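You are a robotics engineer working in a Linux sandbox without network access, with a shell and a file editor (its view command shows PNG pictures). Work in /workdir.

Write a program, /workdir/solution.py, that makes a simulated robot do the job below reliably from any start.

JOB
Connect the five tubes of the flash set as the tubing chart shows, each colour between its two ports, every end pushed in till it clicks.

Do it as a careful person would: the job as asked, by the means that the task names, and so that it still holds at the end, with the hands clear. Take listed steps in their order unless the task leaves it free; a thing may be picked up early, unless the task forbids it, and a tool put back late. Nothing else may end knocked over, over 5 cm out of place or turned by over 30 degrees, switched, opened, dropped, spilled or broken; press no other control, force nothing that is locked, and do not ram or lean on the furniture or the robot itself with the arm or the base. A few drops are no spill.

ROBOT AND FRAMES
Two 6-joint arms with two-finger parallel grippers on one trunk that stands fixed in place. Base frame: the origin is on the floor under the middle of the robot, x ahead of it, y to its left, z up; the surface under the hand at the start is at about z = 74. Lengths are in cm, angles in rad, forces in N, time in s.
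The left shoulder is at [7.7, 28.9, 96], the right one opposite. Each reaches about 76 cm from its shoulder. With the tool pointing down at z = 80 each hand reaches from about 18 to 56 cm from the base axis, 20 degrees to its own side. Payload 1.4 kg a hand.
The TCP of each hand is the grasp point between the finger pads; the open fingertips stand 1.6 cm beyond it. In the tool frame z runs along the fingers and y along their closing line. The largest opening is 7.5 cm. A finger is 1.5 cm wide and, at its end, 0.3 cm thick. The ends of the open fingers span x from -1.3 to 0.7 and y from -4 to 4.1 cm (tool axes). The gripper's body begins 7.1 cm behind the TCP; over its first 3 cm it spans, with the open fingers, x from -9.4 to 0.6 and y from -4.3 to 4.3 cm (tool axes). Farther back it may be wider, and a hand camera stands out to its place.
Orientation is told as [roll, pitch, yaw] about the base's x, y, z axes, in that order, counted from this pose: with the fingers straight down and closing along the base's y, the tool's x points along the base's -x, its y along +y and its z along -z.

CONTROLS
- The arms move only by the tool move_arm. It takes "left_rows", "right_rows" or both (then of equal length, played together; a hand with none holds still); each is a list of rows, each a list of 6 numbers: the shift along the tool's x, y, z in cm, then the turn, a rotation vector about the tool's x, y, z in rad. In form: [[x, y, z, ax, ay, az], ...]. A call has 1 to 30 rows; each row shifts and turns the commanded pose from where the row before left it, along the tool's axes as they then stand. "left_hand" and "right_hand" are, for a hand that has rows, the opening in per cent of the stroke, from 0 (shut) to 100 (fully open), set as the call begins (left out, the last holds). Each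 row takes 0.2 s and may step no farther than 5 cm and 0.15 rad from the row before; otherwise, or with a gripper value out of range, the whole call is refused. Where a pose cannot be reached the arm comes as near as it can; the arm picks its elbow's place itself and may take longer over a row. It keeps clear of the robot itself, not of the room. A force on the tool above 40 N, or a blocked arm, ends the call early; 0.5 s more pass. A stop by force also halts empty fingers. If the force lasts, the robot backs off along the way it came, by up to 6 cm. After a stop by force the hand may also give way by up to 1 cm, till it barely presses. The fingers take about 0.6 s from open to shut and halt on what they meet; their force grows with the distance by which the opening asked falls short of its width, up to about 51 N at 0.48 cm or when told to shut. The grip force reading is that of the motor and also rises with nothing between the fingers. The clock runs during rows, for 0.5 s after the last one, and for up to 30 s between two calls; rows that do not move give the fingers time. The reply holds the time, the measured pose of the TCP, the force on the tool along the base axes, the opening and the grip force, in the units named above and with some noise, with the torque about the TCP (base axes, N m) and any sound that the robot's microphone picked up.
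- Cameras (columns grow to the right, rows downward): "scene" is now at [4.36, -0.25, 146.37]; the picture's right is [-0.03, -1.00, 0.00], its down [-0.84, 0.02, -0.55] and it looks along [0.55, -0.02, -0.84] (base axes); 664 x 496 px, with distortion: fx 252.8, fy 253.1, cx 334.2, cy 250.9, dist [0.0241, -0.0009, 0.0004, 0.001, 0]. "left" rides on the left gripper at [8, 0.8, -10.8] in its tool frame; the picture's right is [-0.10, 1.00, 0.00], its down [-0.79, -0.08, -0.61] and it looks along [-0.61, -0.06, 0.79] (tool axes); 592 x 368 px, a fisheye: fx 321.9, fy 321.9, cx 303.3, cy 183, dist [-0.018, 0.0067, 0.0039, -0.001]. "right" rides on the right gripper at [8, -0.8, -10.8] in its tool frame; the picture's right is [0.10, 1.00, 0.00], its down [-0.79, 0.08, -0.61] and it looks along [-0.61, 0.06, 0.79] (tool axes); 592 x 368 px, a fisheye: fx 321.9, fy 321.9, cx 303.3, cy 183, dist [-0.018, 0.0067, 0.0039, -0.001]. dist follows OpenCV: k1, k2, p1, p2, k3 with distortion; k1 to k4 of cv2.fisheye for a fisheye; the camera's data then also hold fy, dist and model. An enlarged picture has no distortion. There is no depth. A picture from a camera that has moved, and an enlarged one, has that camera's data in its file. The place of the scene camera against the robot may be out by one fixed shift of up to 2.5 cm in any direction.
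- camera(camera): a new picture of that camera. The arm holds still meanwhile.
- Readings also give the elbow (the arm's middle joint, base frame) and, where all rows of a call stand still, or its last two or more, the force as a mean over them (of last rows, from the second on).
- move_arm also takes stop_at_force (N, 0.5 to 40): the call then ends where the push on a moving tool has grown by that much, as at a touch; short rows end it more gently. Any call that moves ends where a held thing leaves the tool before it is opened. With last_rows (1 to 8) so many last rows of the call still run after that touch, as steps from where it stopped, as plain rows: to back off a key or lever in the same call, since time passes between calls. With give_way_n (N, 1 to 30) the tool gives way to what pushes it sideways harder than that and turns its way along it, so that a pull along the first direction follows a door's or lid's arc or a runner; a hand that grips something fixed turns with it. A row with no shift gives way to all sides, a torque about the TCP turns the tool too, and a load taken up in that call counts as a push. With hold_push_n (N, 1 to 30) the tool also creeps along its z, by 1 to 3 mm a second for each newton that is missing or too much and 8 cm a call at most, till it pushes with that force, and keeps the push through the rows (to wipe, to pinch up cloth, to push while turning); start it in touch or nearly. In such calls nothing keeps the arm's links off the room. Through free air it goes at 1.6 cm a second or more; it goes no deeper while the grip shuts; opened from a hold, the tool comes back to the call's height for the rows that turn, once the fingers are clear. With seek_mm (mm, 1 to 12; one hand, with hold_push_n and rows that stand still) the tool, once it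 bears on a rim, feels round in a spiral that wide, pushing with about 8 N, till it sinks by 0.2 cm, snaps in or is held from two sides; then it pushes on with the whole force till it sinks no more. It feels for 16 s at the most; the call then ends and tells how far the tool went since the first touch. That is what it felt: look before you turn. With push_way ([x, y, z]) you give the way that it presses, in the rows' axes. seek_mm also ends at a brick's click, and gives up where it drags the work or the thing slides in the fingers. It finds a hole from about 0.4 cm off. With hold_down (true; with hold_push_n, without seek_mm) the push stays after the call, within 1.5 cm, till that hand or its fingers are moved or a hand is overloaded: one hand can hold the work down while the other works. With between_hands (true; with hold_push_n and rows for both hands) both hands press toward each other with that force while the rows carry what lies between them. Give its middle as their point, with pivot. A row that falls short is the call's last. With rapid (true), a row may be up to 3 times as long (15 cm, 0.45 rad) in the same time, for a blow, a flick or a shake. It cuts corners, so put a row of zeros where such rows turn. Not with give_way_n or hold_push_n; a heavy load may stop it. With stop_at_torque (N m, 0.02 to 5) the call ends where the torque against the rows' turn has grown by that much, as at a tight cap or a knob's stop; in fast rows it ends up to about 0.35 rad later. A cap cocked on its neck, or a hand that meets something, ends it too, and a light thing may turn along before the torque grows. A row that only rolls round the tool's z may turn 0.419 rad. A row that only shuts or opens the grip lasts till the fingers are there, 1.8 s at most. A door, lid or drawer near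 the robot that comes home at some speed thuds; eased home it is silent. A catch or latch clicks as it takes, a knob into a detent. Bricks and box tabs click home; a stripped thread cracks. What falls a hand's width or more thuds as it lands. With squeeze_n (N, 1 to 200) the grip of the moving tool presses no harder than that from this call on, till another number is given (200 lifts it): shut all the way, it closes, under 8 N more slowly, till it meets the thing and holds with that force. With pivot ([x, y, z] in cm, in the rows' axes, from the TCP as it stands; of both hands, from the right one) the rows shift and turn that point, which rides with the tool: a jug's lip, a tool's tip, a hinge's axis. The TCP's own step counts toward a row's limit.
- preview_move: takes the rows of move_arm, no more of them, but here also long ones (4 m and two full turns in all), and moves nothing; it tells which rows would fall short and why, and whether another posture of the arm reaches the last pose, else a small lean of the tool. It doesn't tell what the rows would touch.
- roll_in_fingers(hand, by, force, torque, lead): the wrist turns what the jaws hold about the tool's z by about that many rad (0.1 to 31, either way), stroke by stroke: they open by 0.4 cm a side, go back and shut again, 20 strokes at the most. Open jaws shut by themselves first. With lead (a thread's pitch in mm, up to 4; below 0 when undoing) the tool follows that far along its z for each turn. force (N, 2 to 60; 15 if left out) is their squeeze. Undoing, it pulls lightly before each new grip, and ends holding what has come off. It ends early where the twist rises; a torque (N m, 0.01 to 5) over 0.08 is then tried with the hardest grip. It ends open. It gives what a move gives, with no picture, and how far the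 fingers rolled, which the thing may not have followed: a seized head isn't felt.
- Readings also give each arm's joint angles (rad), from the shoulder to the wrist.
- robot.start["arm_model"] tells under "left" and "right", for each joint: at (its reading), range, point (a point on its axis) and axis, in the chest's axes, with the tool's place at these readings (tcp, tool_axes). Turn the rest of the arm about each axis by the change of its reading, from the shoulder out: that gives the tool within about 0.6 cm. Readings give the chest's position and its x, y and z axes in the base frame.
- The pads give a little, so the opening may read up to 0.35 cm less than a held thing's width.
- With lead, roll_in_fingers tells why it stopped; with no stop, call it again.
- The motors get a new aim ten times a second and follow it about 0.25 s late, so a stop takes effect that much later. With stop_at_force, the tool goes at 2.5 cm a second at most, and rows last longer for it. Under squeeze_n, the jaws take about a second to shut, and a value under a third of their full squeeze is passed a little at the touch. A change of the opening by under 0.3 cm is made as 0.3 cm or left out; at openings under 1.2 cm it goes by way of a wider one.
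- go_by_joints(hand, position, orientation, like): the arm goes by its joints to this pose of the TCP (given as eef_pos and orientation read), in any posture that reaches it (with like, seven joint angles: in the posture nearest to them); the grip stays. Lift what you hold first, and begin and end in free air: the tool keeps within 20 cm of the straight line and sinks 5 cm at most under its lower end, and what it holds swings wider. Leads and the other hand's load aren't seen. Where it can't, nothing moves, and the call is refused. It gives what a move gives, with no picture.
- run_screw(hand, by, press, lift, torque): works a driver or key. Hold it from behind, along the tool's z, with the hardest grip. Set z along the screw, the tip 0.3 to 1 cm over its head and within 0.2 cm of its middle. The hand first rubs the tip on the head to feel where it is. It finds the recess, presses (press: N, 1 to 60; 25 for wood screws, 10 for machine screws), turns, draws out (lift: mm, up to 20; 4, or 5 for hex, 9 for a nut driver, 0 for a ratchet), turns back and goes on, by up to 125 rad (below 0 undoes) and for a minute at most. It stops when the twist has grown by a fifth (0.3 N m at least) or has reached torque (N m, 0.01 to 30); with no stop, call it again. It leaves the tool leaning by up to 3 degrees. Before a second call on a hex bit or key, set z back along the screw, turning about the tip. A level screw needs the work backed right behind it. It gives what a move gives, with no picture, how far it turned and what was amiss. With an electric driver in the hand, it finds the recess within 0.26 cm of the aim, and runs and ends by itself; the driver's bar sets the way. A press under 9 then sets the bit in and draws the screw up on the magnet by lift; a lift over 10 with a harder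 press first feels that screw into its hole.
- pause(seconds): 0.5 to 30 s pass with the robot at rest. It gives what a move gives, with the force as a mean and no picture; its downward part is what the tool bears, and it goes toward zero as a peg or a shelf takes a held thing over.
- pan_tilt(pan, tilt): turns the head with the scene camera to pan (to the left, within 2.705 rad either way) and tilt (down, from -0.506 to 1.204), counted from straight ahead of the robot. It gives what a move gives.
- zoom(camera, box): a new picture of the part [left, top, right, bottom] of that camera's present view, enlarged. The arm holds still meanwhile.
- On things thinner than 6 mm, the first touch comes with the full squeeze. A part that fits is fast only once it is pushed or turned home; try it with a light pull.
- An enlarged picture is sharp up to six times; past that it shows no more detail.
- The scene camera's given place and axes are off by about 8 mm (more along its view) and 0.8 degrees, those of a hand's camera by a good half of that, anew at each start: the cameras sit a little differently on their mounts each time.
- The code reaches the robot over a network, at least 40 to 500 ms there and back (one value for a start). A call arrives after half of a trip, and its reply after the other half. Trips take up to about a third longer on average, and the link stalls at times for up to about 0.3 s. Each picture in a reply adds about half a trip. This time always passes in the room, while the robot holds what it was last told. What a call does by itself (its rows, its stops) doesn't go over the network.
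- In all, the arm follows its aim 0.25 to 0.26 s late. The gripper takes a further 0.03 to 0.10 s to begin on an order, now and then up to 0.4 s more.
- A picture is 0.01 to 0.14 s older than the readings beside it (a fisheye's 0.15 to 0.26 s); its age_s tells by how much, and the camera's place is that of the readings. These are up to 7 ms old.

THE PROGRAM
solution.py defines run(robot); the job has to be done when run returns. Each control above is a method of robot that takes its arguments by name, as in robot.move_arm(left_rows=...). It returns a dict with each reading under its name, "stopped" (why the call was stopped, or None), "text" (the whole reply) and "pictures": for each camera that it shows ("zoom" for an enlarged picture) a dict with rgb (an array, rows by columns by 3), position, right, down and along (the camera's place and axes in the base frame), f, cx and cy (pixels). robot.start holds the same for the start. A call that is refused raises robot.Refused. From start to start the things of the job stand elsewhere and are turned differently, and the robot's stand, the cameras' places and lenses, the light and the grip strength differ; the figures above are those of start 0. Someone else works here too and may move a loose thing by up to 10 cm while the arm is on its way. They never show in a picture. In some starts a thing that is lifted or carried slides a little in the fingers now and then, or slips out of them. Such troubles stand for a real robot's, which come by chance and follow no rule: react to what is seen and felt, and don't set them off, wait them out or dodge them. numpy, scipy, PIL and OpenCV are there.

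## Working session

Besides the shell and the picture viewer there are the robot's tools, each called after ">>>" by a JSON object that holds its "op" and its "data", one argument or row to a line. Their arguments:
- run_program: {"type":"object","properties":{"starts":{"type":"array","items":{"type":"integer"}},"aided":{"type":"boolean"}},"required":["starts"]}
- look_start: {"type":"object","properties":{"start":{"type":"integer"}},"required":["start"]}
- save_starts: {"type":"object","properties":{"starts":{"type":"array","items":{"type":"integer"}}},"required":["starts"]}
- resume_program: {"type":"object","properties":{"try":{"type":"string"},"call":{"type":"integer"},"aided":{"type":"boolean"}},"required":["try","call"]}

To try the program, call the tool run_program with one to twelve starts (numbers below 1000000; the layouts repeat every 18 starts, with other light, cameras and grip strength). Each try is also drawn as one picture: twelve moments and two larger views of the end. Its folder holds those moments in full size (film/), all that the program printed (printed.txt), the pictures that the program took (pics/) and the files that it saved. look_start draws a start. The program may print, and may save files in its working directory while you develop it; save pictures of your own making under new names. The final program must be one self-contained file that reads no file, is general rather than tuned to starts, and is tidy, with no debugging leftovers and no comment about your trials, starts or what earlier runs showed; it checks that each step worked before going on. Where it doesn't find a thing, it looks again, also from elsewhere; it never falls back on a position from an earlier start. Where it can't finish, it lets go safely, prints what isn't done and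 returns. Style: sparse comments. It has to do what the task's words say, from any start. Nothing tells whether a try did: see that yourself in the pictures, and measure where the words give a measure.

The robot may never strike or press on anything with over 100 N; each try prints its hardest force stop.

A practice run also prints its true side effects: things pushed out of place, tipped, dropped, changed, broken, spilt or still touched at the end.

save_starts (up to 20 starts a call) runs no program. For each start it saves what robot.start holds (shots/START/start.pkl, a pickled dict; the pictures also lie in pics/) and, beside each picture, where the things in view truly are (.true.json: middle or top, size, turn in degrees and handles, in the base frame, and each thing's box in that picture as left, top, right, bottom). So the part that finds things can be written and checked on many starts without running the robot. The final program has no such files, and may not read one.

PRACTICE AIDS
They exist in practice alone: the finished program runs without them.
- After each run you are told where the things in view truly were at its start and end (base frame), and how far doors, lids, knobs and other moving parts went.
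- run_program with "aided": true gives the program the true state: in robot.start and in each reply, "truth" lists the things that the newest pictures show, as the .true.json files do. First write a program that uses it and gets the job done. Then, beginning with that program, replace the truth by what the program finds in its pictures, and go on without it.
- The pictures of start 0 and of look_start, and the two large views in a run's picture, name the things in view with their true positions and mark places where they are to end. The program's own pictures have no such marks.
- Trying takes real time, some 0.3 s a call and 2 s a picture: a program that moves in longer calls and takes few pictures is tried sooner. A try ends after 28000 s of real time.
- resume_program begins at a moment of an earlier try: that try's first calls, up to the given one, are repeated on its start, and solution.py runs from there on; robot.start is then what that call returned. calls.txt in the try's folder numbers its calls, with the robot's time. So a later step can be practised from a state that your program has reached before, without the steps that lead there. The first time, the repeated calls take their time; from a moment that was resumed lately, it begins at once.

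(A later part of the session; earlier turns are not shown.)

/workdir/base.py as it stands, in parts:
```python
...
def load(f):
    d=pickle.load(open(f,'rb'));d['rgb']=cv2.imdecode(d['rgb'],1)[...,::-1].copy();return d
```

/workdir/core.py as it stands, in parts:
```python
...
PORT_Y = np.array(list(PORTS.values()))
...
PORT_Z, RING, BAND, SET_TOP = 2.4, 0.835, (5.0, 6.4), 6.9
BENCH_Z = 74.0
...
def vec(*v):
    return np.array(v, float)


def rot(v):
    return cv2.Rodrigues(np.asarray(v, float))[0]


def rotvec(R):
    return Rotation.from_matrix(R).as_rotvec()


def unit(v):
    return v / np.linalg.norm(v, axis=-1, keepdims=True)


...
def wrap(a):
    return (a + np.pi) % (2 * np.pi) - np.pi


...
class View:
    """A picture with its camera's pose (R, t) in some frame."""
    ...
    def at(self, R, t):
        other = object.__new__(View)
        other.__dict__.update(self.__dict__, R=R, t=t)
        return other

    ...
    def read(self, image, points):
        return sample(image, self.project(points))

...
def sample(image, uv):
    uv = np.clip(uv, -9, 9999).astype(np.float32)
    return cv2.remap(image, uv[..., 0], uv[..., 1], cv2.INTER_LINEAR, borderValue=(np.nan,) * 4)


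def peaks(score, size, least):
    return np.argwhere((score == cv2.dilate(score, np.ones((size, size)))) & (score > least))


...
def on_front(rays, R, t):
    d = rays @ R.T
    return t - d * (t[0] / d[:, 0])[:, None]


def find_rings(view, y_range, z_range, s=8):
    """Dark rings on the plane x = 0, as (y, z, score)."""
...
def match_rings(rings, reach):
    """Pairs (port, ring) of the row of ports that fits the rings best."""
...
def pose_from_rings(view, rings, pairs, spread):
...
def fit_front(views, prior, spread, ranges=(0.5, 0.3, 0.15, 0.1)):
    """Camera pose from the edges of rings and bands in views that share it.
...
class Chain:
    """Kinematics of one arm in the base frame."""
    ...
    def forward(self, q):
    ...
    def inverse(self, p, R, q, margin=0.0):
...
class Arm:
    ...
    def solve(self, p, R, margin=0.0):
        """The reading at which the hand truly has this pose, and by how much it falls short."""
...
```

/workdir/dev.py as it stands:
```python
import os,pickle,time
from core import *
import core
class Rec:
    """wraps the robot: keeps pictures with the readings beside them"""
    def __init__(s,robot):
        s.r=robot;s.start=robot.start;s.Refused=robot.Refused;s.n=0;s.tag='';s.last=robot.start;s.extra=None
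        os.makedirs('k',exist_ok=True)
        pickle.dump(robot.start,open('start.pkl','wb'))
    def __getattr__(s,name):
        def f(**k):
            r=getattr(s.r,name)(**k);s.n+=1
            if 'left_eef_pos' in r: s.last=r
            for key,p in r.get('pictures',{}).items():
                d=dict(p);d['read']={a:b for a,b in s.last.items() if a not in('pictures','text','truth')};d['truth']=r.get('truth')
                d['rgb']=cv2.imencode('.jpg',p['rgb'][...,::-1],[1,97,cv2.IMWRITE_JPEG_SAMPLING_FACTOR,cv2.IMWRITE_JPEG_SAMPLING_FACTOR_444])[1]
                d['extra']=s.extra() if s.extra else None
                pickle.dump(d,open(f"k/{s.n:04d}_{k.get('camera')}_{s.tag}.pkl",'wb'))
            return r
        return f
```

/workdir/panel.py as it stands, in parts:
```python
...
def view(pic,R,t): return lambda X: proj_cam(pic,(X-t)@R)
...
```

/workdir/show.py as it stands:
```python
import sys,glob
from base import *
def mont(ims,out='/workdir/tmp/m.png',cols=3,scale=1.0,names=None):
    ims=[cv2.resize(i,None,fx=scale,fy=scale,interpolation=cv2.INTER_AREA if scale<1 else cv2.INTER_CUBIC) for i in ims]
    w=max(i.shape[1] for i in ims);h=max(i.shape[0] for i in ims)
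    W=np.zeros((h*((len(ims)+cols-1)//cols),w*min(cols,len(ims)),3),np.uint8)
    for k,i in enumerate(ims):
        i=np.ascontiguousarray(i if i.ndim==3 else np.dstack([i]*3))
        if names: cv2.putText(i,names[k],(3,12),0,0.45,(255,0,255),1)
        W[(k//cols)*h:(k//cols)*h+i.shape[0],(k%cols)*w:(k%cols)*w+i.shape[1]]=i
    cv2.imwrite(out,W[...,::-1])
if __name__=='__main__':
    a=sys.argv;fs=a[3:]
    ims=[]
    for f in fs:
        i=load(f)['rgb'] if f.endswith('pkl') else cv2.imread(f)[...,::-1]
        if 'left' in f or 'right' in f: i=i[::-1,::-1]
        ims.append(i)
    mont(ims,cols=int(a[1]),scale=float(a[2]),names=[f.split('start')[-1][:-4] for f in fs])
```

```bash
cd /workdir; grep -v '^left_\|^right_' runs/008_start4/printed.txt | cut -c1-170 | head -56; python3 show.py 3 0.7 runs/008_start4/k/*{down,front,in,up,end}.pkl
```

```text
shift [ 0.78  0.48 -0.28]
down G [-6.14 13.04  0.64] [-0.06  0.14 85.86] F [ 0.9 -0.1 -0.6] [ 0.   -0.01 -0.02] gap 2.59  
shut G [-6.16 13.02  0.73] [-0.02  0.16 86.24] F [-0.74  0.41 -0.08] [0.02 0.   0.  ] gap 1.34  
lift G [-6.19 13.01  5.41] [-0.03  0.14 86.3 ] F [ 0.   0.  -0.2] [-0.01  0.   -0.04] gap 1.34  
front G [-2.81  0.03  2.33] [-0.05 -0.    0.17] F [ 0.8 -0.7 -0.5] [ 0.01  0.02 -0.04] gap 1.34  
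at 0 0 G [-2.77  0.15  2.43] [ 0.24  0.16 -0.03] F [-1.2 -1.5 -1.5] [ 0.   -0.07 -0.02] gap 1.34  
  touch G [-2.32  0.18  2.45] [ 0.36  0.16 -0.04] F [-3.6   0.54  2.46] [-0.02 -0.12 -0.01] gap 1.34  
  3N G [-2.    0.25  2.51] [ 0.46  0.56 -0.08] F [-7.33  1.24  4.36] [-0.03 -0.1  -0.03] gap 1.34  
at 0 0.15 G [-2.76  0.04  2.44] [-0.14  0.23 -0.02] F [-0.5  0.2 -0.4] [ 0.   -0.03 -0.01] gap 1.34  
  touch G [-2.2   0.03  2.53] [-0.19 -0.11  0.17] F [-1.62  0.24  0.51] [ 0.01 -0.03  0.03] gap 1.34  
  3N G [-2.    0.22  2.53] [ 0.19  0.17 -0.01] F [-4.29  0.04  3.52] [0.04 0.01 0.01] gap 1.34  
at 0 0.3 G [-2.73  0.03  2.72] [ 0.16 -0.13  0.18] F [0.1 0.2 0.9] [-0.02  0.   -0.03] gap 1.34  
  touch G [-2.31 -0.06  2.73] [ 0.07 -0.24  0.16] F [-1.8   0.62  0.75] [-0.06 -0.05  0.  ] gap 1.34  
  3N G [-2.12  0.13  2.63] [0.65 0.26 0.41] F [-4.3   0.92 -0.23] [-0.01  0.03  0.01] gap 1.34  
at 0 0.45 G [-2.73  0.06  2.84] [ 0.03  0.16 -0.16] F [-0.5 -0.6 -0.2] [ 0.01 -0.01  0.03] gap 1.34  
  touch G [-2.3   0.11  2.8 ] [ 0.02  0.12 -0.04] F [-1.36  0.13  0.68] [-0.02 -0.06  0.01] gap 1.34  
  3N G [-2.08  0.21  2.72] [ 0.16  0.8  -0.1 ] F [-4.37  0.55 -1.68] [-0.03  0.03  0.04] gap 1.34  
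at 0 -0.15 G [-2.7  -0.03  2.3 ] [ 0.35 -0.02  0.33] F [-1.  -0.2  0.5] [-0.01  0.   -0.02] gap 1.34  
  touch G [-2.29 -0.02  2.16] [0.49 0.38 0.49] F [-2.49  0.27  0.77] [ 0.01 -0.06 -0.01] gap 1.34  
  3N G [-2.18  0.03  2.18] [0.2  1.08 0.36] F [-4.57  1.21 -0.02] [-0.02  0.02 -0.02] gap 1.34  
at 0 -0.3 G [-2.69 -0.01  2.09] [-0.06  0.11 -0.23] F [ 0.2  0.7 -0.5] [ 0.01 -0.02  0.  ] gap 1.34  
  touch G [-2.28  0.03  2.07] [-0.06  0.29 -0.11] F [-2.26  0.33  0.56] [ 0.02 -0.08  0.03] gap 1.34  
  3N G [-2.16  0.07  2.03] [ 0.26  0.86 -0.14] F [-5.13  1.02  0.17] [ 0.   -0.03  0.01] gap 1.34  
at 0.15 0.15 G [-2.73  0.18  2.57] [-0.07 -0.23 -0.  ] F [ 0.3 -0.1 -0.6] [ 0.03 -0.04  0.02] gap 1.34  
  touch G [-2.31  0.09  2.64] [ 0.07  0.17 -0.01] F [-1.77  0.37  0.72] [ 0.    0.   -0.01] gap 1.34  
  3N G [-2.01  0.22  2.7 ] [0.06 0.12 0.11] F [-4.42 -0.38  3.19] [0.04 0.01 0.  ] gap 1.34  
at 0.3 0.15 G [-2.72  0.31  2.53] [-0.16 -0.22  0.09] F [-1.8 -0.2  0. ] [0.02 0.02 0.05] gap 1.34  
  touch G [-2.25  0.4   2.45] [-0.3  -0.21  0.22] F [-3.05 -0.01  1.12] [-0.02 -0.07  0.  ] gap 1.34  
  3N G [-2.15  0.35  2.47] [ 0.16  0.91 -0.16] F [-6.85  0.42  2.44] [ 0.   -0.07  0.03] gap 1.34  
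at -0.15 0.15 G [-2.69 -0.16  2.55] [-0.04  0.16 -0.  ] F [ 0.3  0.2 -0.2] [-0.02  0.02  0.01] gap 1.34  
  touch G [-2.28 -0.13  2.58] [-0.04  0.17  0.06] F [-1.98  0.32  0.47] [ 0.02 -0.08  0.03] gap 1.34  
  3N G [-2.16 -0.04  2.53] [0.4  0.73 0.14] F [-3.89 -0.13  1.13] [ 0.03  0.04 -0.01] gap 1.34  
at -0.3 0.15 G [-2.7  -0.27  2.57] [ 0.09  0.04 -0.01] F [-0.2  0.9  0.3] [ 0.    0.03 -0.03] gap 1.34  
  touch G [-2.28 -0.27  2.56] [0.28 0.44 0.14] F [-2.25  0.48  0.16] [ 0.   -0.02  0.  ] gap 1.34  
  3N G [-2.19 -0.26  2.52] [0.12 0.9  0.28] F [-4.8   0.78  0.1 ] [-0.01  0.08  0.  ] gap 1.34  
  touch G [-2.23 -0.08  2.53] [-0.06 -0.11 -0.  ] F [-2.07  0.63  0.55] [-0.05 -0.02  0.  ] gap 1.34  
F 2 G [-2.17  0.    2.61] [0.65 0.08 0.35] F [-2.75  0.64  0.76] [-0.05  0.02  0.  ] gap 1.34  
F 4 G [-2.02  0.16  2.63] [0.64 0.03 0.52] F [-3.21  0.24 -0.92] [0.01 0.11 0.  ] gap 1.34  
F 6 G [-1.83  0.19  2.66] [0.65 0.14 0.64] F [-9.37  1.45  3.2 ] [-0.01 -0.02 -0.04] gap 1.34  
F 8 G [-1.65  0.22  2.72] [0.74 0.26 0.77] F [-8.99  0.67 -0.22] [-0.04  0.05  0.03] gap 1.34  
F 10 G [-1.55  0.24  2.75] [0.51 0.27 0.59] F [-11.2    1.26   0.49] [-0.03  0.08 -0.01] gap 1.34  
F 12 G [-1.42  0.25  2.84] [0.77 0.32 0.58] F [-13.48   0.81  -0.29] [-0.02  0.07  0.03] gap 1.34  
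F 14 G [-0.95  0.27  2.81] [ 0.71 -0.25  0.83] F [-10.91   0.04  -2.67] [ 0.06  0.2  -0.03] gap 1.34  [('heard', 'snap')]
F 16 G [-0.87  0.3   2.8 ] [0.55 0.44 0.69] F [-20.22   0.42   5.05] [-0.03 -0.03  0.02] gap 1.34  
F 18 G [-0.82  0.32  2.82] [0.98 0.37 0.42] F [-20.26   0.03   6.31] [ 0.06  0.16 -0.01] gap 1.34  
F 20 G [-0.71  0.3   2.83] [1.09 0.93 0.49] F [-25.55   1.34   6.22] [-0.01  0.05  0.01] gap 1.34  
F 22 G [-0.67  0.33  2.81] [1.1  1.05 0.72] F [-30.57   1.81  10.25] [-0.02  0.1   0.  ] gap 1.34  
F 24 G [-1.32  0.28  2.55] [0.86 3.06 0.07] F [-32.23  -0.44   9.56] [ 0.02  0.06 -0.02] gap 1.34 stopped in row 6 (left hand): the arm was blocked (hand on something out
F 26 G [-1.26  0.29  2.6 ] [1.42 2.4  0.13] F [-0.3 -1.2 -0.9] [ 0.04  0.06 -0.01] gap 1.34 stopped in row 18 (left hand): the arm was blocked (hand on something outside)
F 28 G [-1.27  0.26  2.82] [1.39 1.71 0.25] F [ 1.6 -0.4 -2.5] [0.03 0.09 0.  ] gap 1.34 stopped in row 18 (left hand): the arm was blocked; the commanded pose is now the
time_s: 229.7
left joints allow a turn about the tool's z of: [2.269, -1.92]
chest position: [0.03, 0.02, 96.0]
chest axes: [[1.0, -0.0001, -0.0001], [0.0001, 1.0, 0.0], [0.0001, 0.0, 1.0]]
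head pan, tilt: [-0.119, 0.993]
stops so far: 3
```

View /workdir/tmp/m.png

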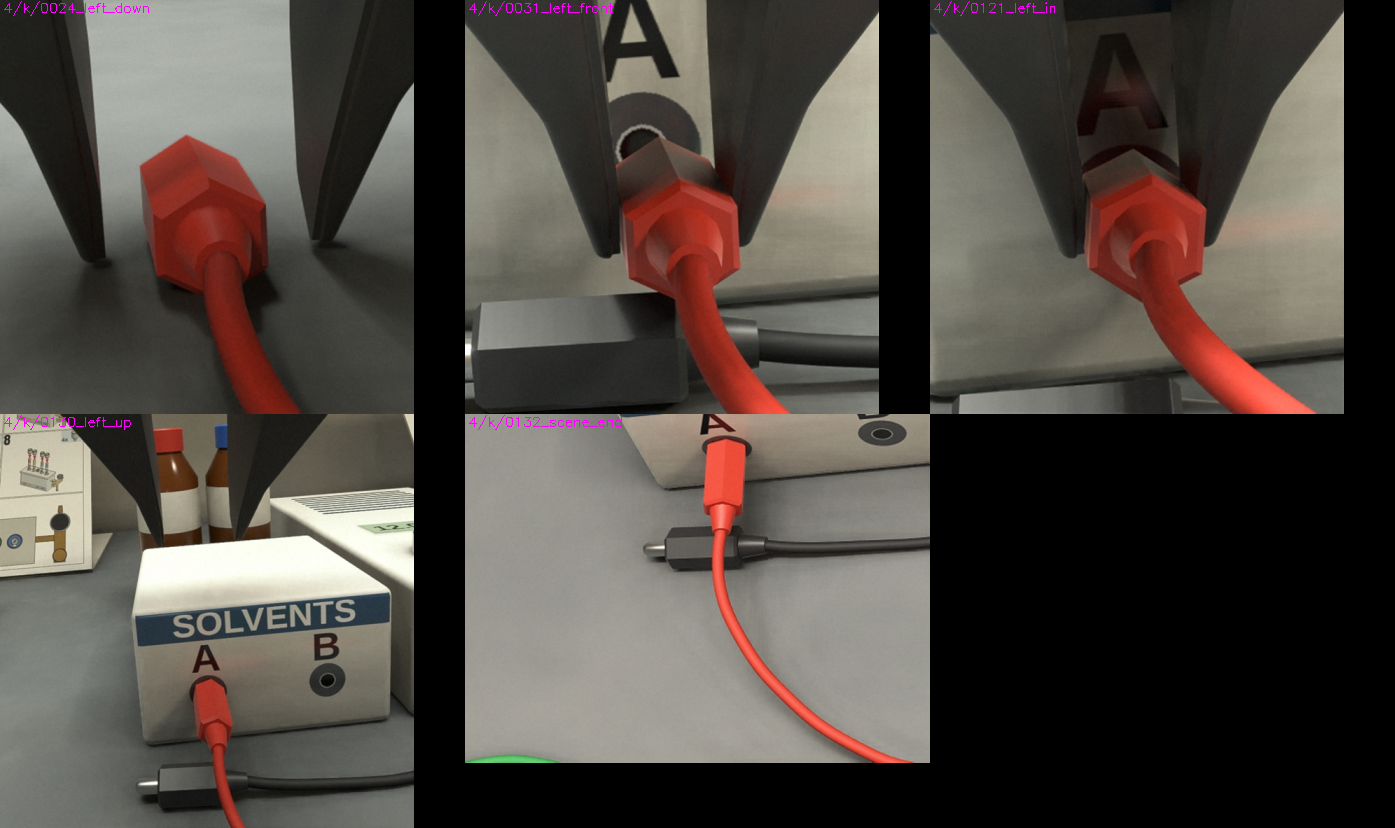

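```bash
cd /workdir; sed -i 's/^PORT_Z, RING, BAND, SET_TOP = .*/PORT_Z, RING, BAND, SET_TOP = 2.6, 0.835, (5.2, 6.6), 7.1/' core.py; cp solution.py exp8.py; ls runs/004_start0/k runs/004_start0; cat runs/004_start0/solution.py; python3 - <<'E'
from base import *
import glob
for f in sorted(glob.glob('runs/004_start0/k/*')):
    d=load(f);print(f,d['rgb'].shape,np.round(d['position'],2),np.round(d['along'],3),round(d['f']),round(d['cx']),round(d['cy']),d['truth'] is not None)
import pickle
log=pickle.load(open('runs/008_start4/log.pkl','rb'))
from core import *
st=pickle.load(open('runs/008_start4/start.pkl','rb'));ch=Chain(st,'left')
A=[];B=[]
for t,aim,(p,R,q),F,T in log:
    if t in('F 24','F 26','F 28'): break
    p0,R0,P,ax=ch.forward(q)
    J=np.vstack([np.cross(ax,p0-P).T,ax.T])
    dq=np.linalg.solve(J,np.r_[aim[0]-p,rotvec(aim[1]@R.T)]) if 0 else ch.inverse(p0+aim[0]-p,aim[1]@R.T@R0,q)[0]-q
    J[:3]/=100
    A.append(dq);B.append(-J.T@np.r_[F,T])
A=np.array(A);B=np.array(B)
for j in range(6): print(j,np.polyfit(A[:,j],B[:,j],1),np.corrcoef(A[:,j],B[:,j])[0,1],A[:,j].std())
E
```

```text
runs/004_start0:
calls.txt
film
film.png
k
pics
printed.txt
solution.py
start.pkl

runs/004_start0/k:
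001_scene.pkl
002_sceneztab.pkl
003_sceneztab.pkl
004_sceneztab.pkl
005_scenezset.pkl
006_scenezset.pkl
007_scenezset.pkl
008_scenezchart.pkl
import sys; sys.path.insert(0,'/workdir')
from base import *
def run(robot):
    b=Bot(robot)
    pickle.dump({k:v for k,v in robot.start.items() if k!='pictures'},open('start.pkl','wb'))
    b.both([20,50,101],yt(0.5,0),[20,-50,101],yt(-0.5,0))
    sc=b.cam('scene')
    for y in (38,0,-38):
        b.zoom('scene',box_for(sc,[[x,y+d,74] for x in(29,58) for d in(-22,22)]),'tab')
    for y in (20,0,-20):
        b.zoom('scene',box_for(sc,[[x,y+d,76] for x in(46,58) for d in(-16,16)]),'set')
    b.zoom('scene',box_for(sc,[[75,y,z] for y in(10,-45) for z in(78,108)]),'chart')
runs/004_start0/k/001_scene.pkl (496, 664, 3) [  4.36  -0.25 146.37] [ 0.548 -0.015 -0.837] 253 334 251 True
runs/004_start0/k/002_sceneztab.pkl (498, 664, 3) [  4.36  -0.25 146.37] [ 0.548 -0.015 -0.837] 1035 865 130 True
runs/004_start0/k/003_sceneztab.pkl (498, 664, 3) [  4.36  -0.25 146.37] [ 0.548 -0.015 -0.837] 1107 346 137 True
runs/004_start0/k/004_sceneztab.pkl (498, 664, 3) [  4.36  -0.25 146.37] [ 0.548 -0.015 -0.837] 1045 -164 156 True
runs/004_start0/k/005_scenezset.pkl (498, 664, 3) [  4.36  -0.25 146.37] [ 0.548 -0.015 -0.837] 1670 771 258 True
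runs/004_start0/k/006_scenezset.pkl (498, 664, 3) [  4.36  -0.25 146.37] [ 0.548 -0.015 -0.837] 1680 360 272 True
runs/004_start0/k/007_scenezset.pkl (498, 664, 3) [  4.36  -0.25 146.37] [ 0.548 -0.015 -0.837] 1656 -38 278 True
runs/004_start0/k/008_scenezchart.pkl (498, 664, 3) [  4.36  -0.25 146.37] [ 0.548 -0.015 -0.837] 851 149 577 True
0 [82.0446593  -0.36912612] 0.3492613693282364 0.0020564131627164002
1 [141.66412212  -0.62893178] 0.5984861834597353 0.0033420168731405162
2 [242.99893678   0.54295957] 0.8423782766687369 0.008060933482005324
3 [13.63184056 -0.19230276] 0.9886898113549871 0.09058004056120056
4 [ 8.80698212e+00 -5.81701905e-03] 0.7822640402991986 0.01220012297711937
5 [1.254422   0.01146467] 0.1533361074203154 0.0037418676998102556
```

```bash
cd /workdir; cat > scene.py <<'E'
from core import *


def on_level(view, points, z):
    """Where the camera's rays through the points meet the level z."""
    rays = points - view.t
    return view.t + rays * ((z - view.t[2]) / rays[..., 2])[..., None]


def locate_set(views):
    """The set's origin and yaw in the base frame, and the camera's pose in the set's frame."""
    guess = vec(50, 28, BENCH_Z)
    views = [v.at(v.R, v.t - guess) for v in views]
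    rings = np.vstack([find_rings(v, (-90, 32), (-16, 20)) for v in views])
    spots = on_level(views[0], np.c_[0 * rings[:, 0], rings[:, :2]], PORT_Z)
    pairs = match_rings(np.c_[spots[:, 1], spots[:, 0] + PORT_Z, rings[:, 2]], 30)
    if len(pairs) < 7:
        return None
    along, origin = np.polyfit(PORT_Y[pairs[:, 0]], spots[pairs[:, 1]], 1)
    yaw = np.arctan2(-along[0], along[1])
    origin = origin - PORT_Z * Z
    back = rot(-yaw * Z)
    prior = views[0].at(back @ views[0].R, back @ (views[0].t - origin))
    hits = on_front((spots - views[0].t) @ views[0].R, prior.R, prior.t)
    rough = pose_from_rings(prior, hits[:, 1:], pairs, (1.5, 0.015))
    R, t, _, count = fit_front([v.at(rough.R, rough.t) for v in views], prior, (1.5, 0.015))
    return origin + guess, yaw, R, t, count
E
cat > t8.py <<'E'
from scene import *
from base import load
from show import mont
import glob,time
np.set_printoptions(precision=2,suppress=True,linewidth=200)
out=[]
for s in range(9):
    ds=[load(f) for f in sorted(glob.glob(f'runs/004_start{s}/k/*tab.pkl'))]
    vs=[View(d) for d in ds];t0=time.time()
    r=locate_set(vs)
    if r is None: print(s,None);continue
    o,yaw,R,t,n=r;print(s,o,np.degrees(yaw),n,t+o-vs[0].t,np.degrees(rotvec(R@vs[0].R.T)),time.time()-t0)
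    S=6
    x,y=np.meshgrid(np.arange(3,-24,-1/S),np.arange(35,-95,-1/S),indexing='ij')
    P=np.stack([x,y,0*x+.65],-1)
    m=np.full(P.shape,np.nan,np.float32)
    for v in (vs[0],vs[2],vs[1]):
        a=v.at(R,t).read(v.rgb.astype(np.float32),P);ok=np.isfinite(a[...,0]);m[ok]=a[ok]
    out.append(np.nan_to_num(m).astype(np.uint8))
mont(out,cols=2)
E
python3 t8.py
```

```text
0 [49.17 27.8  74.  ] -0.6934995304820091 374 [-1.05  0.53 -0.87] [-0.61 -1.12  0.31] 0.6754522323608398
1 [53.92 40.64 74.  ] 0.9729797881940213 344 [-0.74  1.46 -1.38] [-0.06 -0.55 -1.01] 0.711543083190918
2 [47.53 27.71 74.  ] 0.4292951703710777 352 [-0.19  0.54 -0.86] [-0.01 -0.31 -0.41] 0.8587357997894287
3 [50.68 24.24 74.  ] 2.1821639773131584e-16 368 [ 1.16  0.29 -0.98] [0.09 0.3  0.01] 0.8444309234619141
4 [50.52 20.56 74.  ] -0.25525059749192236 399 [ 0.69  0.22 -1.58] [ 0.01 -0.26  0.23] 0.8870804309844971
5 [49.36 35.17 74.  ] 0.22211698732356633 356 [-0.23 -0.99  0.62] [0.48 0.19 0.07] 0.843782901763916
6 [49.3  31.87 74.  ] -0.10641183369524505 387 [ 0.78  0.76 -1.93] [-0.06 -0.31  0.08] 0.8746864795684814
7 [46.26 25.9  74.  ] 0.5322359006592993 367 [-0.19  0.16 -1.5 ] [ 0.41 -0.52 -0.32] 0.9456014633178711
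8 [49.79 24.27 74.  ] -0.10509920317809816 344 [ 1.34  0.31 -1.19] [0.06 0.33 0.12] 0.919485330581665
```

View /workdir/tmp/m.png

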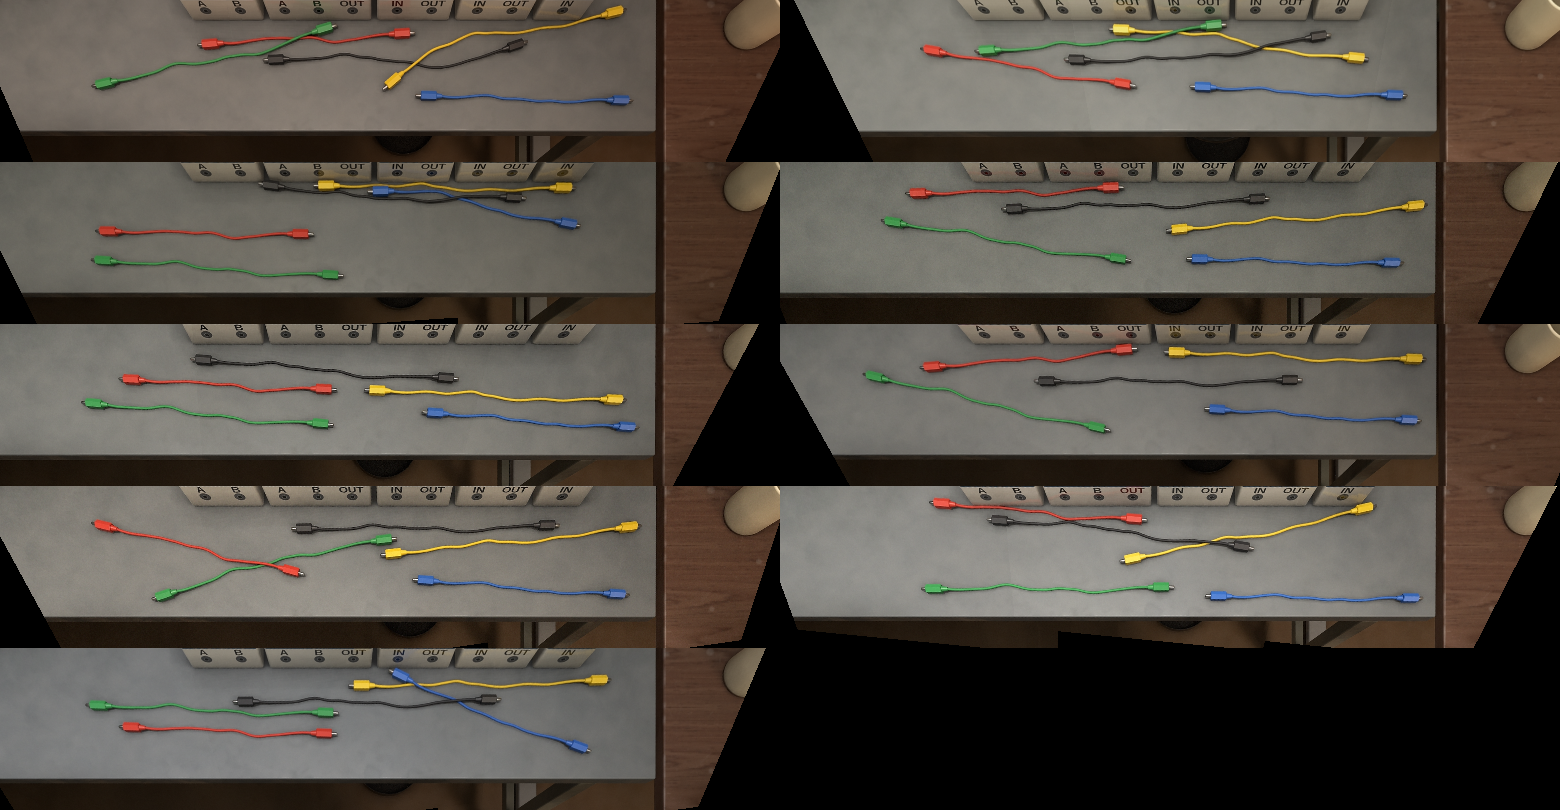

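```bash
cd /workdir; cat >> scene.py <<'E'


def climb(score, start, spread, rounds=7, count=150):
    """Cross-entropy search for the highest score near start."""
    random = np.random.default_rng(0)
    best, scatter = np.array(start, float), np.diag(np.square(spread))
    for _ in range(rounds):
        trials = np.vstack([best, random.multivariate_normal(best, scatter, count)])
        values = score(trials)
        elite = trials[np.argsort(-values)[:count // 8]]
        best, scatter = elite[:5].mean(0), 0.7 * np.cov(elite.T) + 0.3 * scatter
    return best, score(best[None])[0]


COLOURS = {"red": 0.6, "yellow": 1.35, "green": 2.6, "blue": -1.95, "black": None}
BODY, RADIUS, NOSE = 1.3, 0.65, 2.2


class Plan:
    """The bench from above: for each colour, how surely each spot shows it."""

    SCALE = 8

    def __init__(self, views, x_range=(-24, 5), y_range=(-80, 34)):
        self.eye, self.corner = views[0].t, vec(x_range[0], y_range[0])
        x, y = np.meshgrid(np.arange(*x_range, 1 / self.SCALE), np.arange(*y_range, 1 / self.SCALE), indexing="ij")
        self.points = np.stack([x, y, np.full_like(x, RADIUS)], -1)
        layers = np.array([v.read(v.rgb.astype(np.float32), self.points) for v in views])
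        seen = np.isfinite(layers).sum(0)
        self.rgb = np.nan_to_num(layers).sum(0) / np.maximum(seen, 1)
        self.seen = seen[..., 0] > 0
        light = np.log(self.rgb + 10).astype(np.float32)
        grey = np.median(light[self.seen & (x < 0)], 0)
        plain = self.seen & (np.ptp(light - grey, axis=-1) < 0.15) & (np.abs(light - grey).max(-1) < 0.45)
        plain = cv2.morphologyEx(plain.astype(np.uint8), cv2.MORPH_OPEN, np.ones((7, 7)))
        self.bench = cv2.morphologyEx(plain, cv2.MORPH_CLOSE, np.ones((33, 33))) > 0
        weight = (plain * (x < -0.5)).astype(np.float32) + 1e-3
        known = np.where(plain[..., None] > 0, light, grey) * weight[..., None]
        light -= cv2.blur(known, (41, 41)) / cv2.blur(weight, (41, 41))[..., None]
        self.light = light
E
cat > t9.py <<'E'
from scene import *
from base import load
from show import mont
import glob,time,pickle
np.set_printoptions(precision=2,suppress=True,linewidth=200)
import os
if not os.path.exists('tmp/sv.pkl'):
    A=[]
    for s in range(9):
        ds=[load(f) for f in sorted(glob.glob(f'runs/004_start{s}/k/*tab.pkl'))]
        vs=[View(d) for d in ds];o,yaw,R,t,n=locate_set(vs)
        tr={}
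        for d in ds:
            for th in d['truth']:
                if th['name'].endswith('end'): tr[tuple(th['centre'])]=th['name'].split()[0]
        A.append(([v.at(R,t) for v in vs],tr))
    pickle.dump(A,open('tmp/sv.pkl','wb'))
A=pickle.load(open('tmp/sv.pkl','rb'))
Y0=[26.75,36.75,26.75,21.75,21.75,36.75,31.75,26.75,26.75]
out=[]
for s,(vs,tr) in enumerate(A):
    P=Plan(vs);O=vec(53.5 if s==1 else 48.5,Y0[s],74)
    st={}
    for c,name in tr.items():
        i,j=(((np.array(c)-O)[:2]-P.corner)*8).astype(int)
        L=P.light[i-2:i+3,j-5:j+6].reshape(-1,3)
        a=L[:,0]-L[:,1];b=(L[:,0]+L[:,1])/2-L[:,2]
        st.setdefault(name,[]).append(np.r_[np.median(np.arctan2(b,a)),np.median(np.hypot(a,b)),np.median(L.max(1))])
    print(s,{k:np.array(v).round(2).tolist() for k,v in sorted(st.items())})
    out.append(np.clip(128+100*P.light*P.bench[...,None],0,255).astype(np.uint8)[::-1,::-1])
mont(out[:6],cols=2,scale=.85)
E
python3 t9.py
```

```text
0 {'black': [[0.25999999046325684, 0.019999999552965164, -0.33000001311302185], [0.6000000238418579, 0.07999999821186066, -0.3199999928474426]], 'blue': [[-2.0799999237060547, 0.7699999809265137, 0.46000000834465027], [-1.9900000095367432, 0.6299999952316284, 0.5600000023841858]], 'green': [[2.890000104904175, 0.6700000166893005, 0.28999999165534973], [2.8399999141693115, 0.5099999904632568, 0.4699999988079071]], 'red': [[0.550000011920929, 0.9900000095367432, 0.6399999856948853], [0.550000011920929, 0.9200000166893005, 0.6899999976158142]], 'yellow': [[1.4299999475479126, 1.1799999475479126, 0.6899999976158142], [1.4199999570846558, 1.3799999952316284, 0.8199999928474426]]}
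1 {'black': [[0.30000001192092896, 0.029999999329447746, -0.33000001311302185], [0.5899999737739563, 0.05000000074505806, -0.17000000178813934]], 'blue': [[-2.0899999141693115, 0.7300000190734863, 0.4699999988079071], [-2.0399999618530273, 0.699999988079071, 0.5099999904632568]], 'green': [[2.9000000953674316, 0.5899999737739563, 0.3499999940395355], [2.869999885559082, 0.46000000834465027, 0.4300000071525574]], 'red': [[0.5799999833106995, 1.1399999856948853, 0.5400000214576721], [0.5699999928474426, 1.0399999618530273, 0.5]], 'yellow': [[1.4900000095367432, 0.5899999737739563, 0.7300000190734863], [1.4600000381469727, 0.7900000214576721, 0.6899999976158142]]}
2 {'black': [[0.07000000029802322, 0.019999999552965164, -0.27000001072883606], [0.6299999952316284, 0.05999999865889549, -0.1599999964237213]], 'blue': [[-2.0299999713897705, 0.6499999761581421, 0.5400000214576721], [-2.009999990463257, 0.6499999761581421, 0.550000011920929]], 'green': [[2.930000066757202, 0.7699999809265137, 0.25], [2.9000000953674316, 0.7200000286102295, 0.20000000298023224]], 'red': [[0.5799999833106995, 1.2000000476837158, 0.550000011920929], [0.5699999928474426, 1.090000033378601, 0.5400000214576721]], 'yellow': [[1.409999966621399, 0.9800000190734863, 0.800000011920929], [1.4199999570846558, 1.2799999713897705, 0.800000011920929]]}
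3 {'black': [[0.3700000047683716, 0.019999999552965164, -0.2800000011920929], [0.46000000834465027, 0.05000000074505806, -0.1899999976158142]], 'blue': [[-2.0799999237060547, 0.7799999713897705, 0.44999998807907104], [-1.9700000286102295, 0.5699999928474426, 0.5899999737739563]], 'green': [[2.9200000762939453, 0.7400000095367432, 0.2800000011920929], [2.9000000953674316, 0.6800000071525574, 0.2199999988079071]], 'red': [[0.5699999928474426, 1.0399999618530273, 0.6000000238418579], [0.550000011920929, 0.9100000262260437, 0.6800000071525574]], 'yellow': [[1.4299999475479126, 1.0499999523162842, 0.699999988079071], [1.409999966621399, 1.1200000047683716, 0.8399999737739563]]}
4 {'black': [[0.05000000074505806, 0.019999999552965164, -0.25999999046325684], [0.23000000417232513, 0.029999999329447746, -0.23999999463558197]], 'blue': [[-2.0799999237060547, 0.7599999904632568, 0.47999998927116394], [-1.9900000095367432, 0.5799999833106995, 0.6000000238418579]], 'green': [[2.9200000762939453, 0.7300000190734863, 0.25999999046325684], [2.9000000953674316, 0.6800000071525574, 0.2199999988079071]], 'red': [[0.5699999928474426, 1.100000023841858, 0.5600000023841858], [0.5600000023841858, 1.0199999809265137, 0.5400000214576721]], 'yellow': [[1.440000057220459, 0.9599999785423279, 0.699999988079071], [1.4199999570846558, 0.9399999976158142, 0.800000011920929]]}
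5 {'black': [[-0.009999999776482582, 0.019999999552965164, -0.44999998807907104], [0.699999988079071, 0.05999999865889549, -0.23000000417232513]], 'blue': [[-2.0799999237060547, 0.7900000214576721, 0.4699999988079071], [-1.940000057220459, 0.5099999904632568, 0.6000000238418579]], 'green': [[2.9200000762939453, 0.7699999809265137, 0.28999999165534973], [2.9200000762939453, 0.7400000095367432, 0.23000000417232513]], 'red': [[0.5699999928474426, 1.090000033378601, 0.6000000238418579], [0.550000011920929, 0.9300000071525574, 0.6499999761581421]], 'yellow': [[1.4199999570846558, 1.0199999809265137, 0.7799999713897705], [1.4199999570846558, 1.2899999618530273, 0.800000011920929]]}
6 {'black': [[0.5699999928474426, 0.019999999552965164, -0.23999999463558197], [0.6299999952316284, 0.05999999865889549, -0.1899999976158142]], 'blue': [[-2.0899999141693115, 0.8100000023841858, 0.44999998807907104], [-1.9800000190734863, 0.5899999737739563, 0.5699999928474426]], 'green': [[2.9000000953674316, 0.6899999976158142, 0.25999999046325684], [2.8499999046325684, 0.5799999833106995, 0.3700000047683716]], 'red': [[0.5799999833106995, 1.2300000190734863, 0.5699999928474426], [0.5699999928474426, 1.1399999856948853, 0.5400000214576721]], 'yellow': [[1.4700000286102295, 1.0199999809265137, 0.6700000166893005], [1.4299999475479126, 1.340000033378601, 0.800000011920929]]}
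7 {'black': [[0.27000001072883606, 0.019999999552965164, -0.3100000023841858], [0.3799999952316284, 0.03999999910593033, -0.33000001311302185]], 'blue': [[-2.109999895095825, 0.7900000214576721, 0.4099999964237213], [-2.0, 0.5799999833106995, 0.550000011920929]], 'green': [[2.9200000762939453, 0.75, 0.23999999463558197], [2.890000104904175, 0.6800000071525574, 0.1899999976158142]], 'red': [[0.5699999928474426, 1.0199999809265137, 0.5699999928474426], [0.5600000023841858, 0.9100000262260437, 0.6600000262260437]], 'yellow': [[1.4900000095367432, 0.7900000214576721, 0.5400000214576721], [1.4500000476837158, 1.3799999952316284, 0.75]]}
8 {'black': [[0.14000000059604645, 0.029999999329447746, -0.36000001430511475], [0.9100000262260437, 0.07000000029802322, -0.1599999964237213]], 'blue': [[-2.049999952316284, 0.6399999856948853, 0.6499999761581421], [-2.059999942779541, 0.7099999785423279, 0.5199999809265137]], 'green': [[2.9100000858306885, 0.7099999785423279, 0.30000001192092896], [2.869999885559082, 0.6200000047683716, 0.33000001311302185]], 'red': [[0.5799999833106995, 1.2000000476837158, 0.5600000023841858], [0.5699999928474426, 1.1100000143051147, 0.550000011920929]], 'yellow': [[1.409999966621399, 1.0299999713897705, 0.8100000023841858], [1.4199999570846558, 1.25, 0.8100000023841858]]}
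```

View /workdir/tmp/m.png

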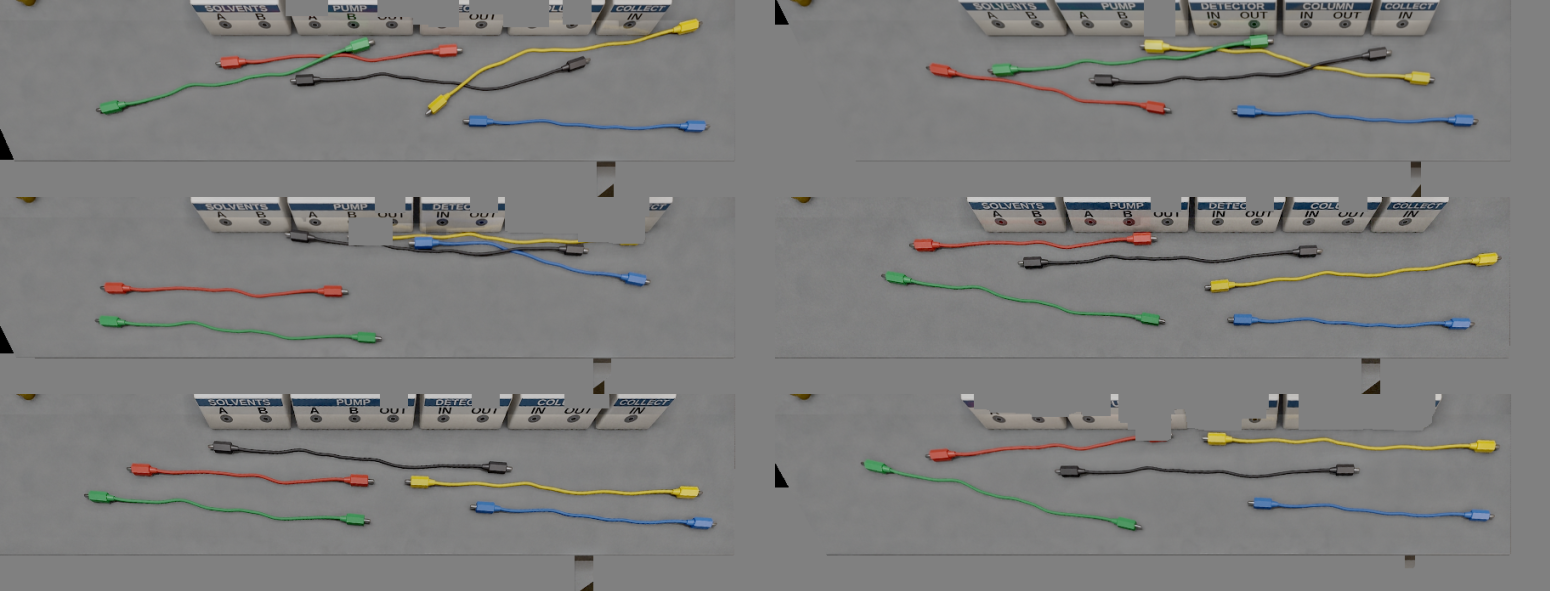

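```bash
cd /workdir; python3 - <<'E'
s=open('scene.py').read()
s=s[:s.index('COLOURS = ')]
s+='''HUES = {"red": 0.57, "yellow": 1.43, "green": 2.9, "blue": -2.04}
BODY, RADIUS, NOSE = 1.3, 0.65, 2.2


def grid(*axes):
    return np.stack(np.meshgrid(*axes, indexing="ij"), -1).reshape(-1, len(axes))


def ramp(value, low, high):
    return np.clip((value - low) / (high - low), 0, 1)


def plug_template():
    """Spots (along, across, towards the nose's side of the outline) and their weights."""
    arc = np.linspace(-1.1, 1.1, 7)
    parts = [(grid(np.linspace(-1.15, 1.15, 7), [-0.5, -0.25, 0, 0.25, 0.5], [0]), 0.7),
             (np.c_[np.full(7, 1.1), 0.5 * np.sin(arc), 0.5 * np.cos(arc)], 0.15),
             (np.c_[np.full(7, -1.1), 0.5 * np.sin(arc), -0.5 * np.cos(arc)], 0.15),
             (grid(np.linspace(-3.2, -1.8, 5), [-0.1, 0.1], [0]), 0.3),
             (grid(np.linspace(-1.15, 1.15, 7), [-0.9, 0.9], [0]), -0.5),
             (np.c_[np.full(7, 1.5), 0.75 * np.sin(arc), 0.75 * np.cos(arc)], -0.2),
             (grid([-1.55, -1.9], [-0.65, 0.65], [-0.6]), -0.15),
             (grid(np.linspace(1.8, 3.2, 5), [-0.1, 0.1], [0.3]), -0.3)]
    return np.vstack([p for p, _ in parts]), np.concatenate([np.full(len(p), w / len(p)) for p, w in parts]) / 1.3


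TEMPLATE, TEMPLATE_WEIGHTS = plug_template()


@dataclass
class Plug:
    colour: str
    centre: np.ndarray
    yaw: float
    score: float = 1.0


class Plan:
    """The bench from above: for each colour, how surely each spot shows it."""

    SCALE = 8

    def __init__(self, views, low, high):
        self.eye, self.low = views[0].t, np.array(low, float)
        self.x, self.y = np.meshgrid(*[np.arange(a, b, 1 / self.SCALE) for a, b in zip(low, high)], indexing="ij")
        points = np.stack([self.x, self.y, np.full_like(self.x, RADIUS)], -1)
        layers = np.array([v.read(v.rgb.astype(np.float32), points) for v in views])
        seen = np.isfinite(layers).sum(0)
        light = np.log(np.nan_to_num(layers).sum(0) / np.maximum(seen, 1) + 10).astype(np.float32)
        seen = seen[..., 0] > 0
        ahead = seen & (self.x < -0.5)
        light -= np.median(light[ahead if ahead.any() else seen], 0)
        plain = seen & (np.ptp(light, axis=-1) < 0.15) & (np.abs(light).max(-1) < 0.5)
        self.plain = plain
        light[~seen] = 0
        ground = np.where((plain & ahead)[..., None], light, np.nan)[::4, ::4]
        blank = np.isnan(ground[..., 0])
        ground = ground[tuple(ndimage.distance_transform_edt(blank, return_indices=True)[1])]
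        ground = ndimage.median_filter(np.nan_to_num(ground), (11, 11, 1))
        light -= cv2.resize(ground, light.shape[1::-1])
        a, b = light[..., 0] - light[..., 1], light[..., :2].mean(-1) - light[..., 2]
        hue, chroma = np.arctan2(b, a), np.hypot(a, b)
        self.shows = {c: ramp(chroma, 0.15, 0.45) * ramp(np.abs(wrap(hue - h)), 0.5, 0.3) for c, h in HUES.items()}
        self.shows["black"] = ramp(light.max(-1), -0.06, -0.26) * ramp(chroma, 0.3, 0.15)
        self.light = light

    def read(self, image, points):
        cells = (points[..., :2] - self.low) * self.SCALE
        return np.nan_to_num(sample(image, cells[..., ::-1].reshape(-1, cells.shape[-2], 2))).reshape(cells.shape[:-1])

    def likeness(self, colour, poses, z=RADIUS):
        """How much each (x, y, yaw) looks like a level plug of this colour."""
        centre = np.c_[poses[:, :2], np.full(len(poses), z)]
        axis = np.c_[np.cos(poses[:, 2]), np.sin(poses[:, 2]), 0 * poses[:, 2]]
        sight = unit(centre - self.eye)
        across = unit(np.cross(axis, sight))
        end_on = (axis * sight).sum(1)[:, None]
        bulge = (axis - end_on * sight) * np.abs(end_on) / np.sqrt(1 - end_on**2)
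        spots = centre[:, None] + TEMPLATE @ np.stack([axis, across, bulge], 1)
        return self.read(self.shows[colour], on_level(self.eye, spots, RADIUS)) @ TEMPLATE_WEIGHTS

    def plugs(self, colour, allowed):
        thick = cv2.GaussianBlur(self.shows[colour], (0, 0), 0.5 * self.SCALE) * allowed
        spots = peaks(thick, 9, 0.42)
        spots = spots[np.argsort(-thick[tuple(spots.T)])[:12]]
        found = []
        for spot in self.low + spots / self.SCALE:
            steps = np.arange(-0.9, 1, 0.3)
            poses = grid(spot[0] + steps, spot[1] + steps, np.arange(36) * np.pi / 18)
            rough = poses[self.likeness(colour, poses).argmax()]
            pose, score = climb(lambda p: self.likeness(colour, p), rough, (0.15, 0.15, 0.1), 4, 100)
            found.append(Plug(colour, vec(*pose[:2], RADIUS), wrap(pose[2]), score))
        kept = []
        for plug in sorted(found, key=lambda p: -p.score):
            if all(np.linalg.norm(plug.centre - k.centre) > 1.2 for k in kept):
                kept.append(plug)
        return kept
'''
s=s.replace('from core import *','from core import *\nfrom dataclasses import dataclass').replace('''def on_level(view, points, z):
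    """Where the camera's rays through the points meet the level z."""
    rays = points - view.t
    return view.t + rays * ((z - view.t[2]) / rays[..., 2])[..., None]''','''def on_level(eye, points, z):
    """Where the rays from the eye through the points meet the level z."""
    rays = points - eye
    return eye + rays * ((z - eye[2]) / rays[..., 2])[..., None]''').replace('on_level(views[0], ','on_level(views[0].t, ')
open('scene.py','w').write(s)
E
cat > t9.py <<'E'
from scene import *
from show import mont
import time,pickle
np.set_printoptions(precision=2,suppress=True,linewidth=200)
A=pickle.load(open('tmp/sv.pkl','rb'))
Y0=[26.75,36.75,26.75,21.75,21.75,36.75,31.75,26.75,26.75]
out=[];E=[]
for s,(vs,tr) in enumerate(A):
    t0=time.time();P=Plan(vs,(-24,-80),(5,34));O=vec(53.5 if s==1 else 48.5,Y0[s],74)
    ok=(P.x>-19)&(P.y>-73.5)&((P.x<-.3)|(P.y>4)|(P.y<-62.5))
    line=f'{s}'
    for c in P.shows:
        ps=P.plugs(c,ok);T=np.array([k for k,v in tr.items() if v==c])-O
        line+=f' {c[:3]}'
        for k,p in enumerate(ps[:3]):
            e=p.centre-T[np.linalg.norm(T-p.centre,axis=1).argmin()] if len(T) else vec(9,9,9)
            line+=f' {p.score:.2f}'+(f'({e[0]:.1f},{e[1]:.1f},{np.degrees(p.yaw):.0f})' if k<2 else '!')
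            if k<2: E.append(np.r_[p.centre[:2],e[:2],np.sin(p.yaw)])
            if c=='black' and k<2:
                i,j=((p.centre[:2]-P.low)*8).astype(int)
                for im in(np.clip(128+120*P.light,0,255),np.dstack([P.shows[c]*255]*3)):
                    im=np.pad(im,((30,30),(30,30),(0,0)))
                    out.append(im[i+12:i+48,j:j+60].astype(np.uint8)[::-1,::-1])
    print(line,round(time.time()-t0,1))
mont(out,cols=8,scale=3)
E=np.array(E);E=E[np.abs(E[:,2:4]).max(1)<1]
for k in(2,3):
    M=np.c_[np.ones(len(E)),E[:,:2],E[:,4]];c=np.linalg.lstsq(M,E[:,k],rcond=None)[0];print(c.round(4).tolist(),(E[:,k]-M@c).std())
E
python3 t9.py
```

```text
0 red 0.99(0.0,-0.0,-86) 0.98(0.0,0.0,95) 0.55! yel 0.98(0.1,-0.1,130) 0.94(0.0,-0.2,-75) 0.59! gre 1.00(-0.0,-0.1,101) 0.99(0.2,-0.1,-72) blu 1.00(0.0,-0.2,86) 1.00(-0.0,-0.0,-91) bla 0.69(0.0,-0.3,-67) 0.67(-0.4,0.6,90) 0.62! 1.3
1 red 0.99(0.0,0.0,-100) 0.99(0.0,-0.0,79) 0.59! yel 0.96(0.0,-0.1,-96) 0.92(0.0,0.0,87) 0.60! gre 1.00(-0.0,-0.1,91) 0.97(0.2,-0.0,-81) 0.49! blu 1.00(0.0,-0.1,-91) 1.00(-0.0,0.0,85) bla 0.82(4.1,14.2,179) 0.75(-0.0,0.5,86) 0.68! 1.1
2 red 1.00(0.0,0.0,-90) 0.99(0.0,0.0,88) 0.53! yel 0.94(0.1,-0.2,-89) 0.81(0.1,0.0,89) 0.60! gre 1.00(0.0,-0.0,-94) 1.00(0.0,0.0,84) blu 1.00(-0.1,-0.0,90) 1.00(0.0,-0.1,-101) 0.50! bla 0.71(0.0,2.3,-90) 0.68(0.5,0.8,-167) 0.68! 1.1
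3 red 0.99(0.0,0.0,90) 0.95(0.0,-0.1,-89) 0.53! yel 0.97(-0.0,-0.1,95) 0.96(0.1,-0.1,-84) 0.54! gre 1.00(-0.0,0.0,-99) 1.00(0.0,-0.1,78) blu 1.00(0.0,0.1,-91) 1.00(0.0,-0.1,87) 0.32! bla 0.70(-0.1,0.5,90) 0.65(-0.1,-0.1,-84) 0.62! 1.1
4 red 1.00(0.0,-0.1,-91) 0.99(0.0,0.0,86) 0.54! yel 0.99(-0.0,-0.1,-91) 0.99(-0.0,0.0,88) 0.56! gre 1.00(-0.0,0.0,-95) 1.00(0.0,-0.0,82) blu 1.00(-0.0,-0.0,-94) 1.00(-0.1,-0.1,83) 0.36! bla 0.76(-0.1,0.1,83) 0.69(-0.4,-0.7,-89) 0.68! 1.2
5 red 0.98(-0.1,0.0,94) 0.93(0.0,-0.1,-85) 0.52! yel 0.97(0.0,-0.1,-92) 0.95(0.0,0.1,88) 0.55! gre 1.00(-0.0,-0.1,75) 1.00(0.1,0.1,-103) blu 1.00(-0.0,-0.0,-94) 1.00(0.0,-0.0,84) bla 0.71(0.1,0.1,-80) 0.69(0.1,-0.3,80) 0.67! 0.9
6 red 1.00(0.1,0.1,-105) 0.99(0.1,0.1,75) 0.53! yel 0.99(-0.0,0.0,95) 0.97(0.0,-0.2,-83) 0.55! gre 1.00(0.0,-0.0,-83) 0.99(-0.0,-0.1,106) blu 1.00(-0.0,-0.0,-94) 1.00(-0.0,-0.1,83) bla 0.75(-0.1,-0.1,-88) 0.69(-0.1,-0.1,86) 0.68! 0.8
7 red 0.99(-0.0,-0.0,-95) 0.99(0.1,0.1,84) 0.59! yel 0.99(-0.0,0.0,101) 0.94(0.0,-0.2,-78) 0.55! gre 1.00(0.0,0.0,-90) 1.00(0.0,-0.1,89) blu 1.00(0.0,-0.0,-90) 1.00(-0.0,-0.0,87) bla 0.75(-0.0,-0.2,82) 0.68(-0.5,-0.9,-98) 0.67! 0.7
8 red 0.99(0.1,0.0,-92) 0.99(-0.0,0.0,87) 0.54! yel 0.97(0.1,0.0,89) 0.96(0.0,-0.2,-89) 0.57! gre 1.00(0.0,-0.0,-91) 1.00(-0.0,-0.1,85) blu 1.00(0.0,-0.1,-110) 0.97(0.1,-0.0,62) 0.48! bla 0.74(-0.0,0.1,87) 0.63(-0.1,2.3,76) 0.62! 0.8
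[0.0401, 0.0034, 0.0004, -0.0179] 0.1152398209755569
[0.0047, -0.0, 0.0015, 0.0168] 0.185641142796845
```

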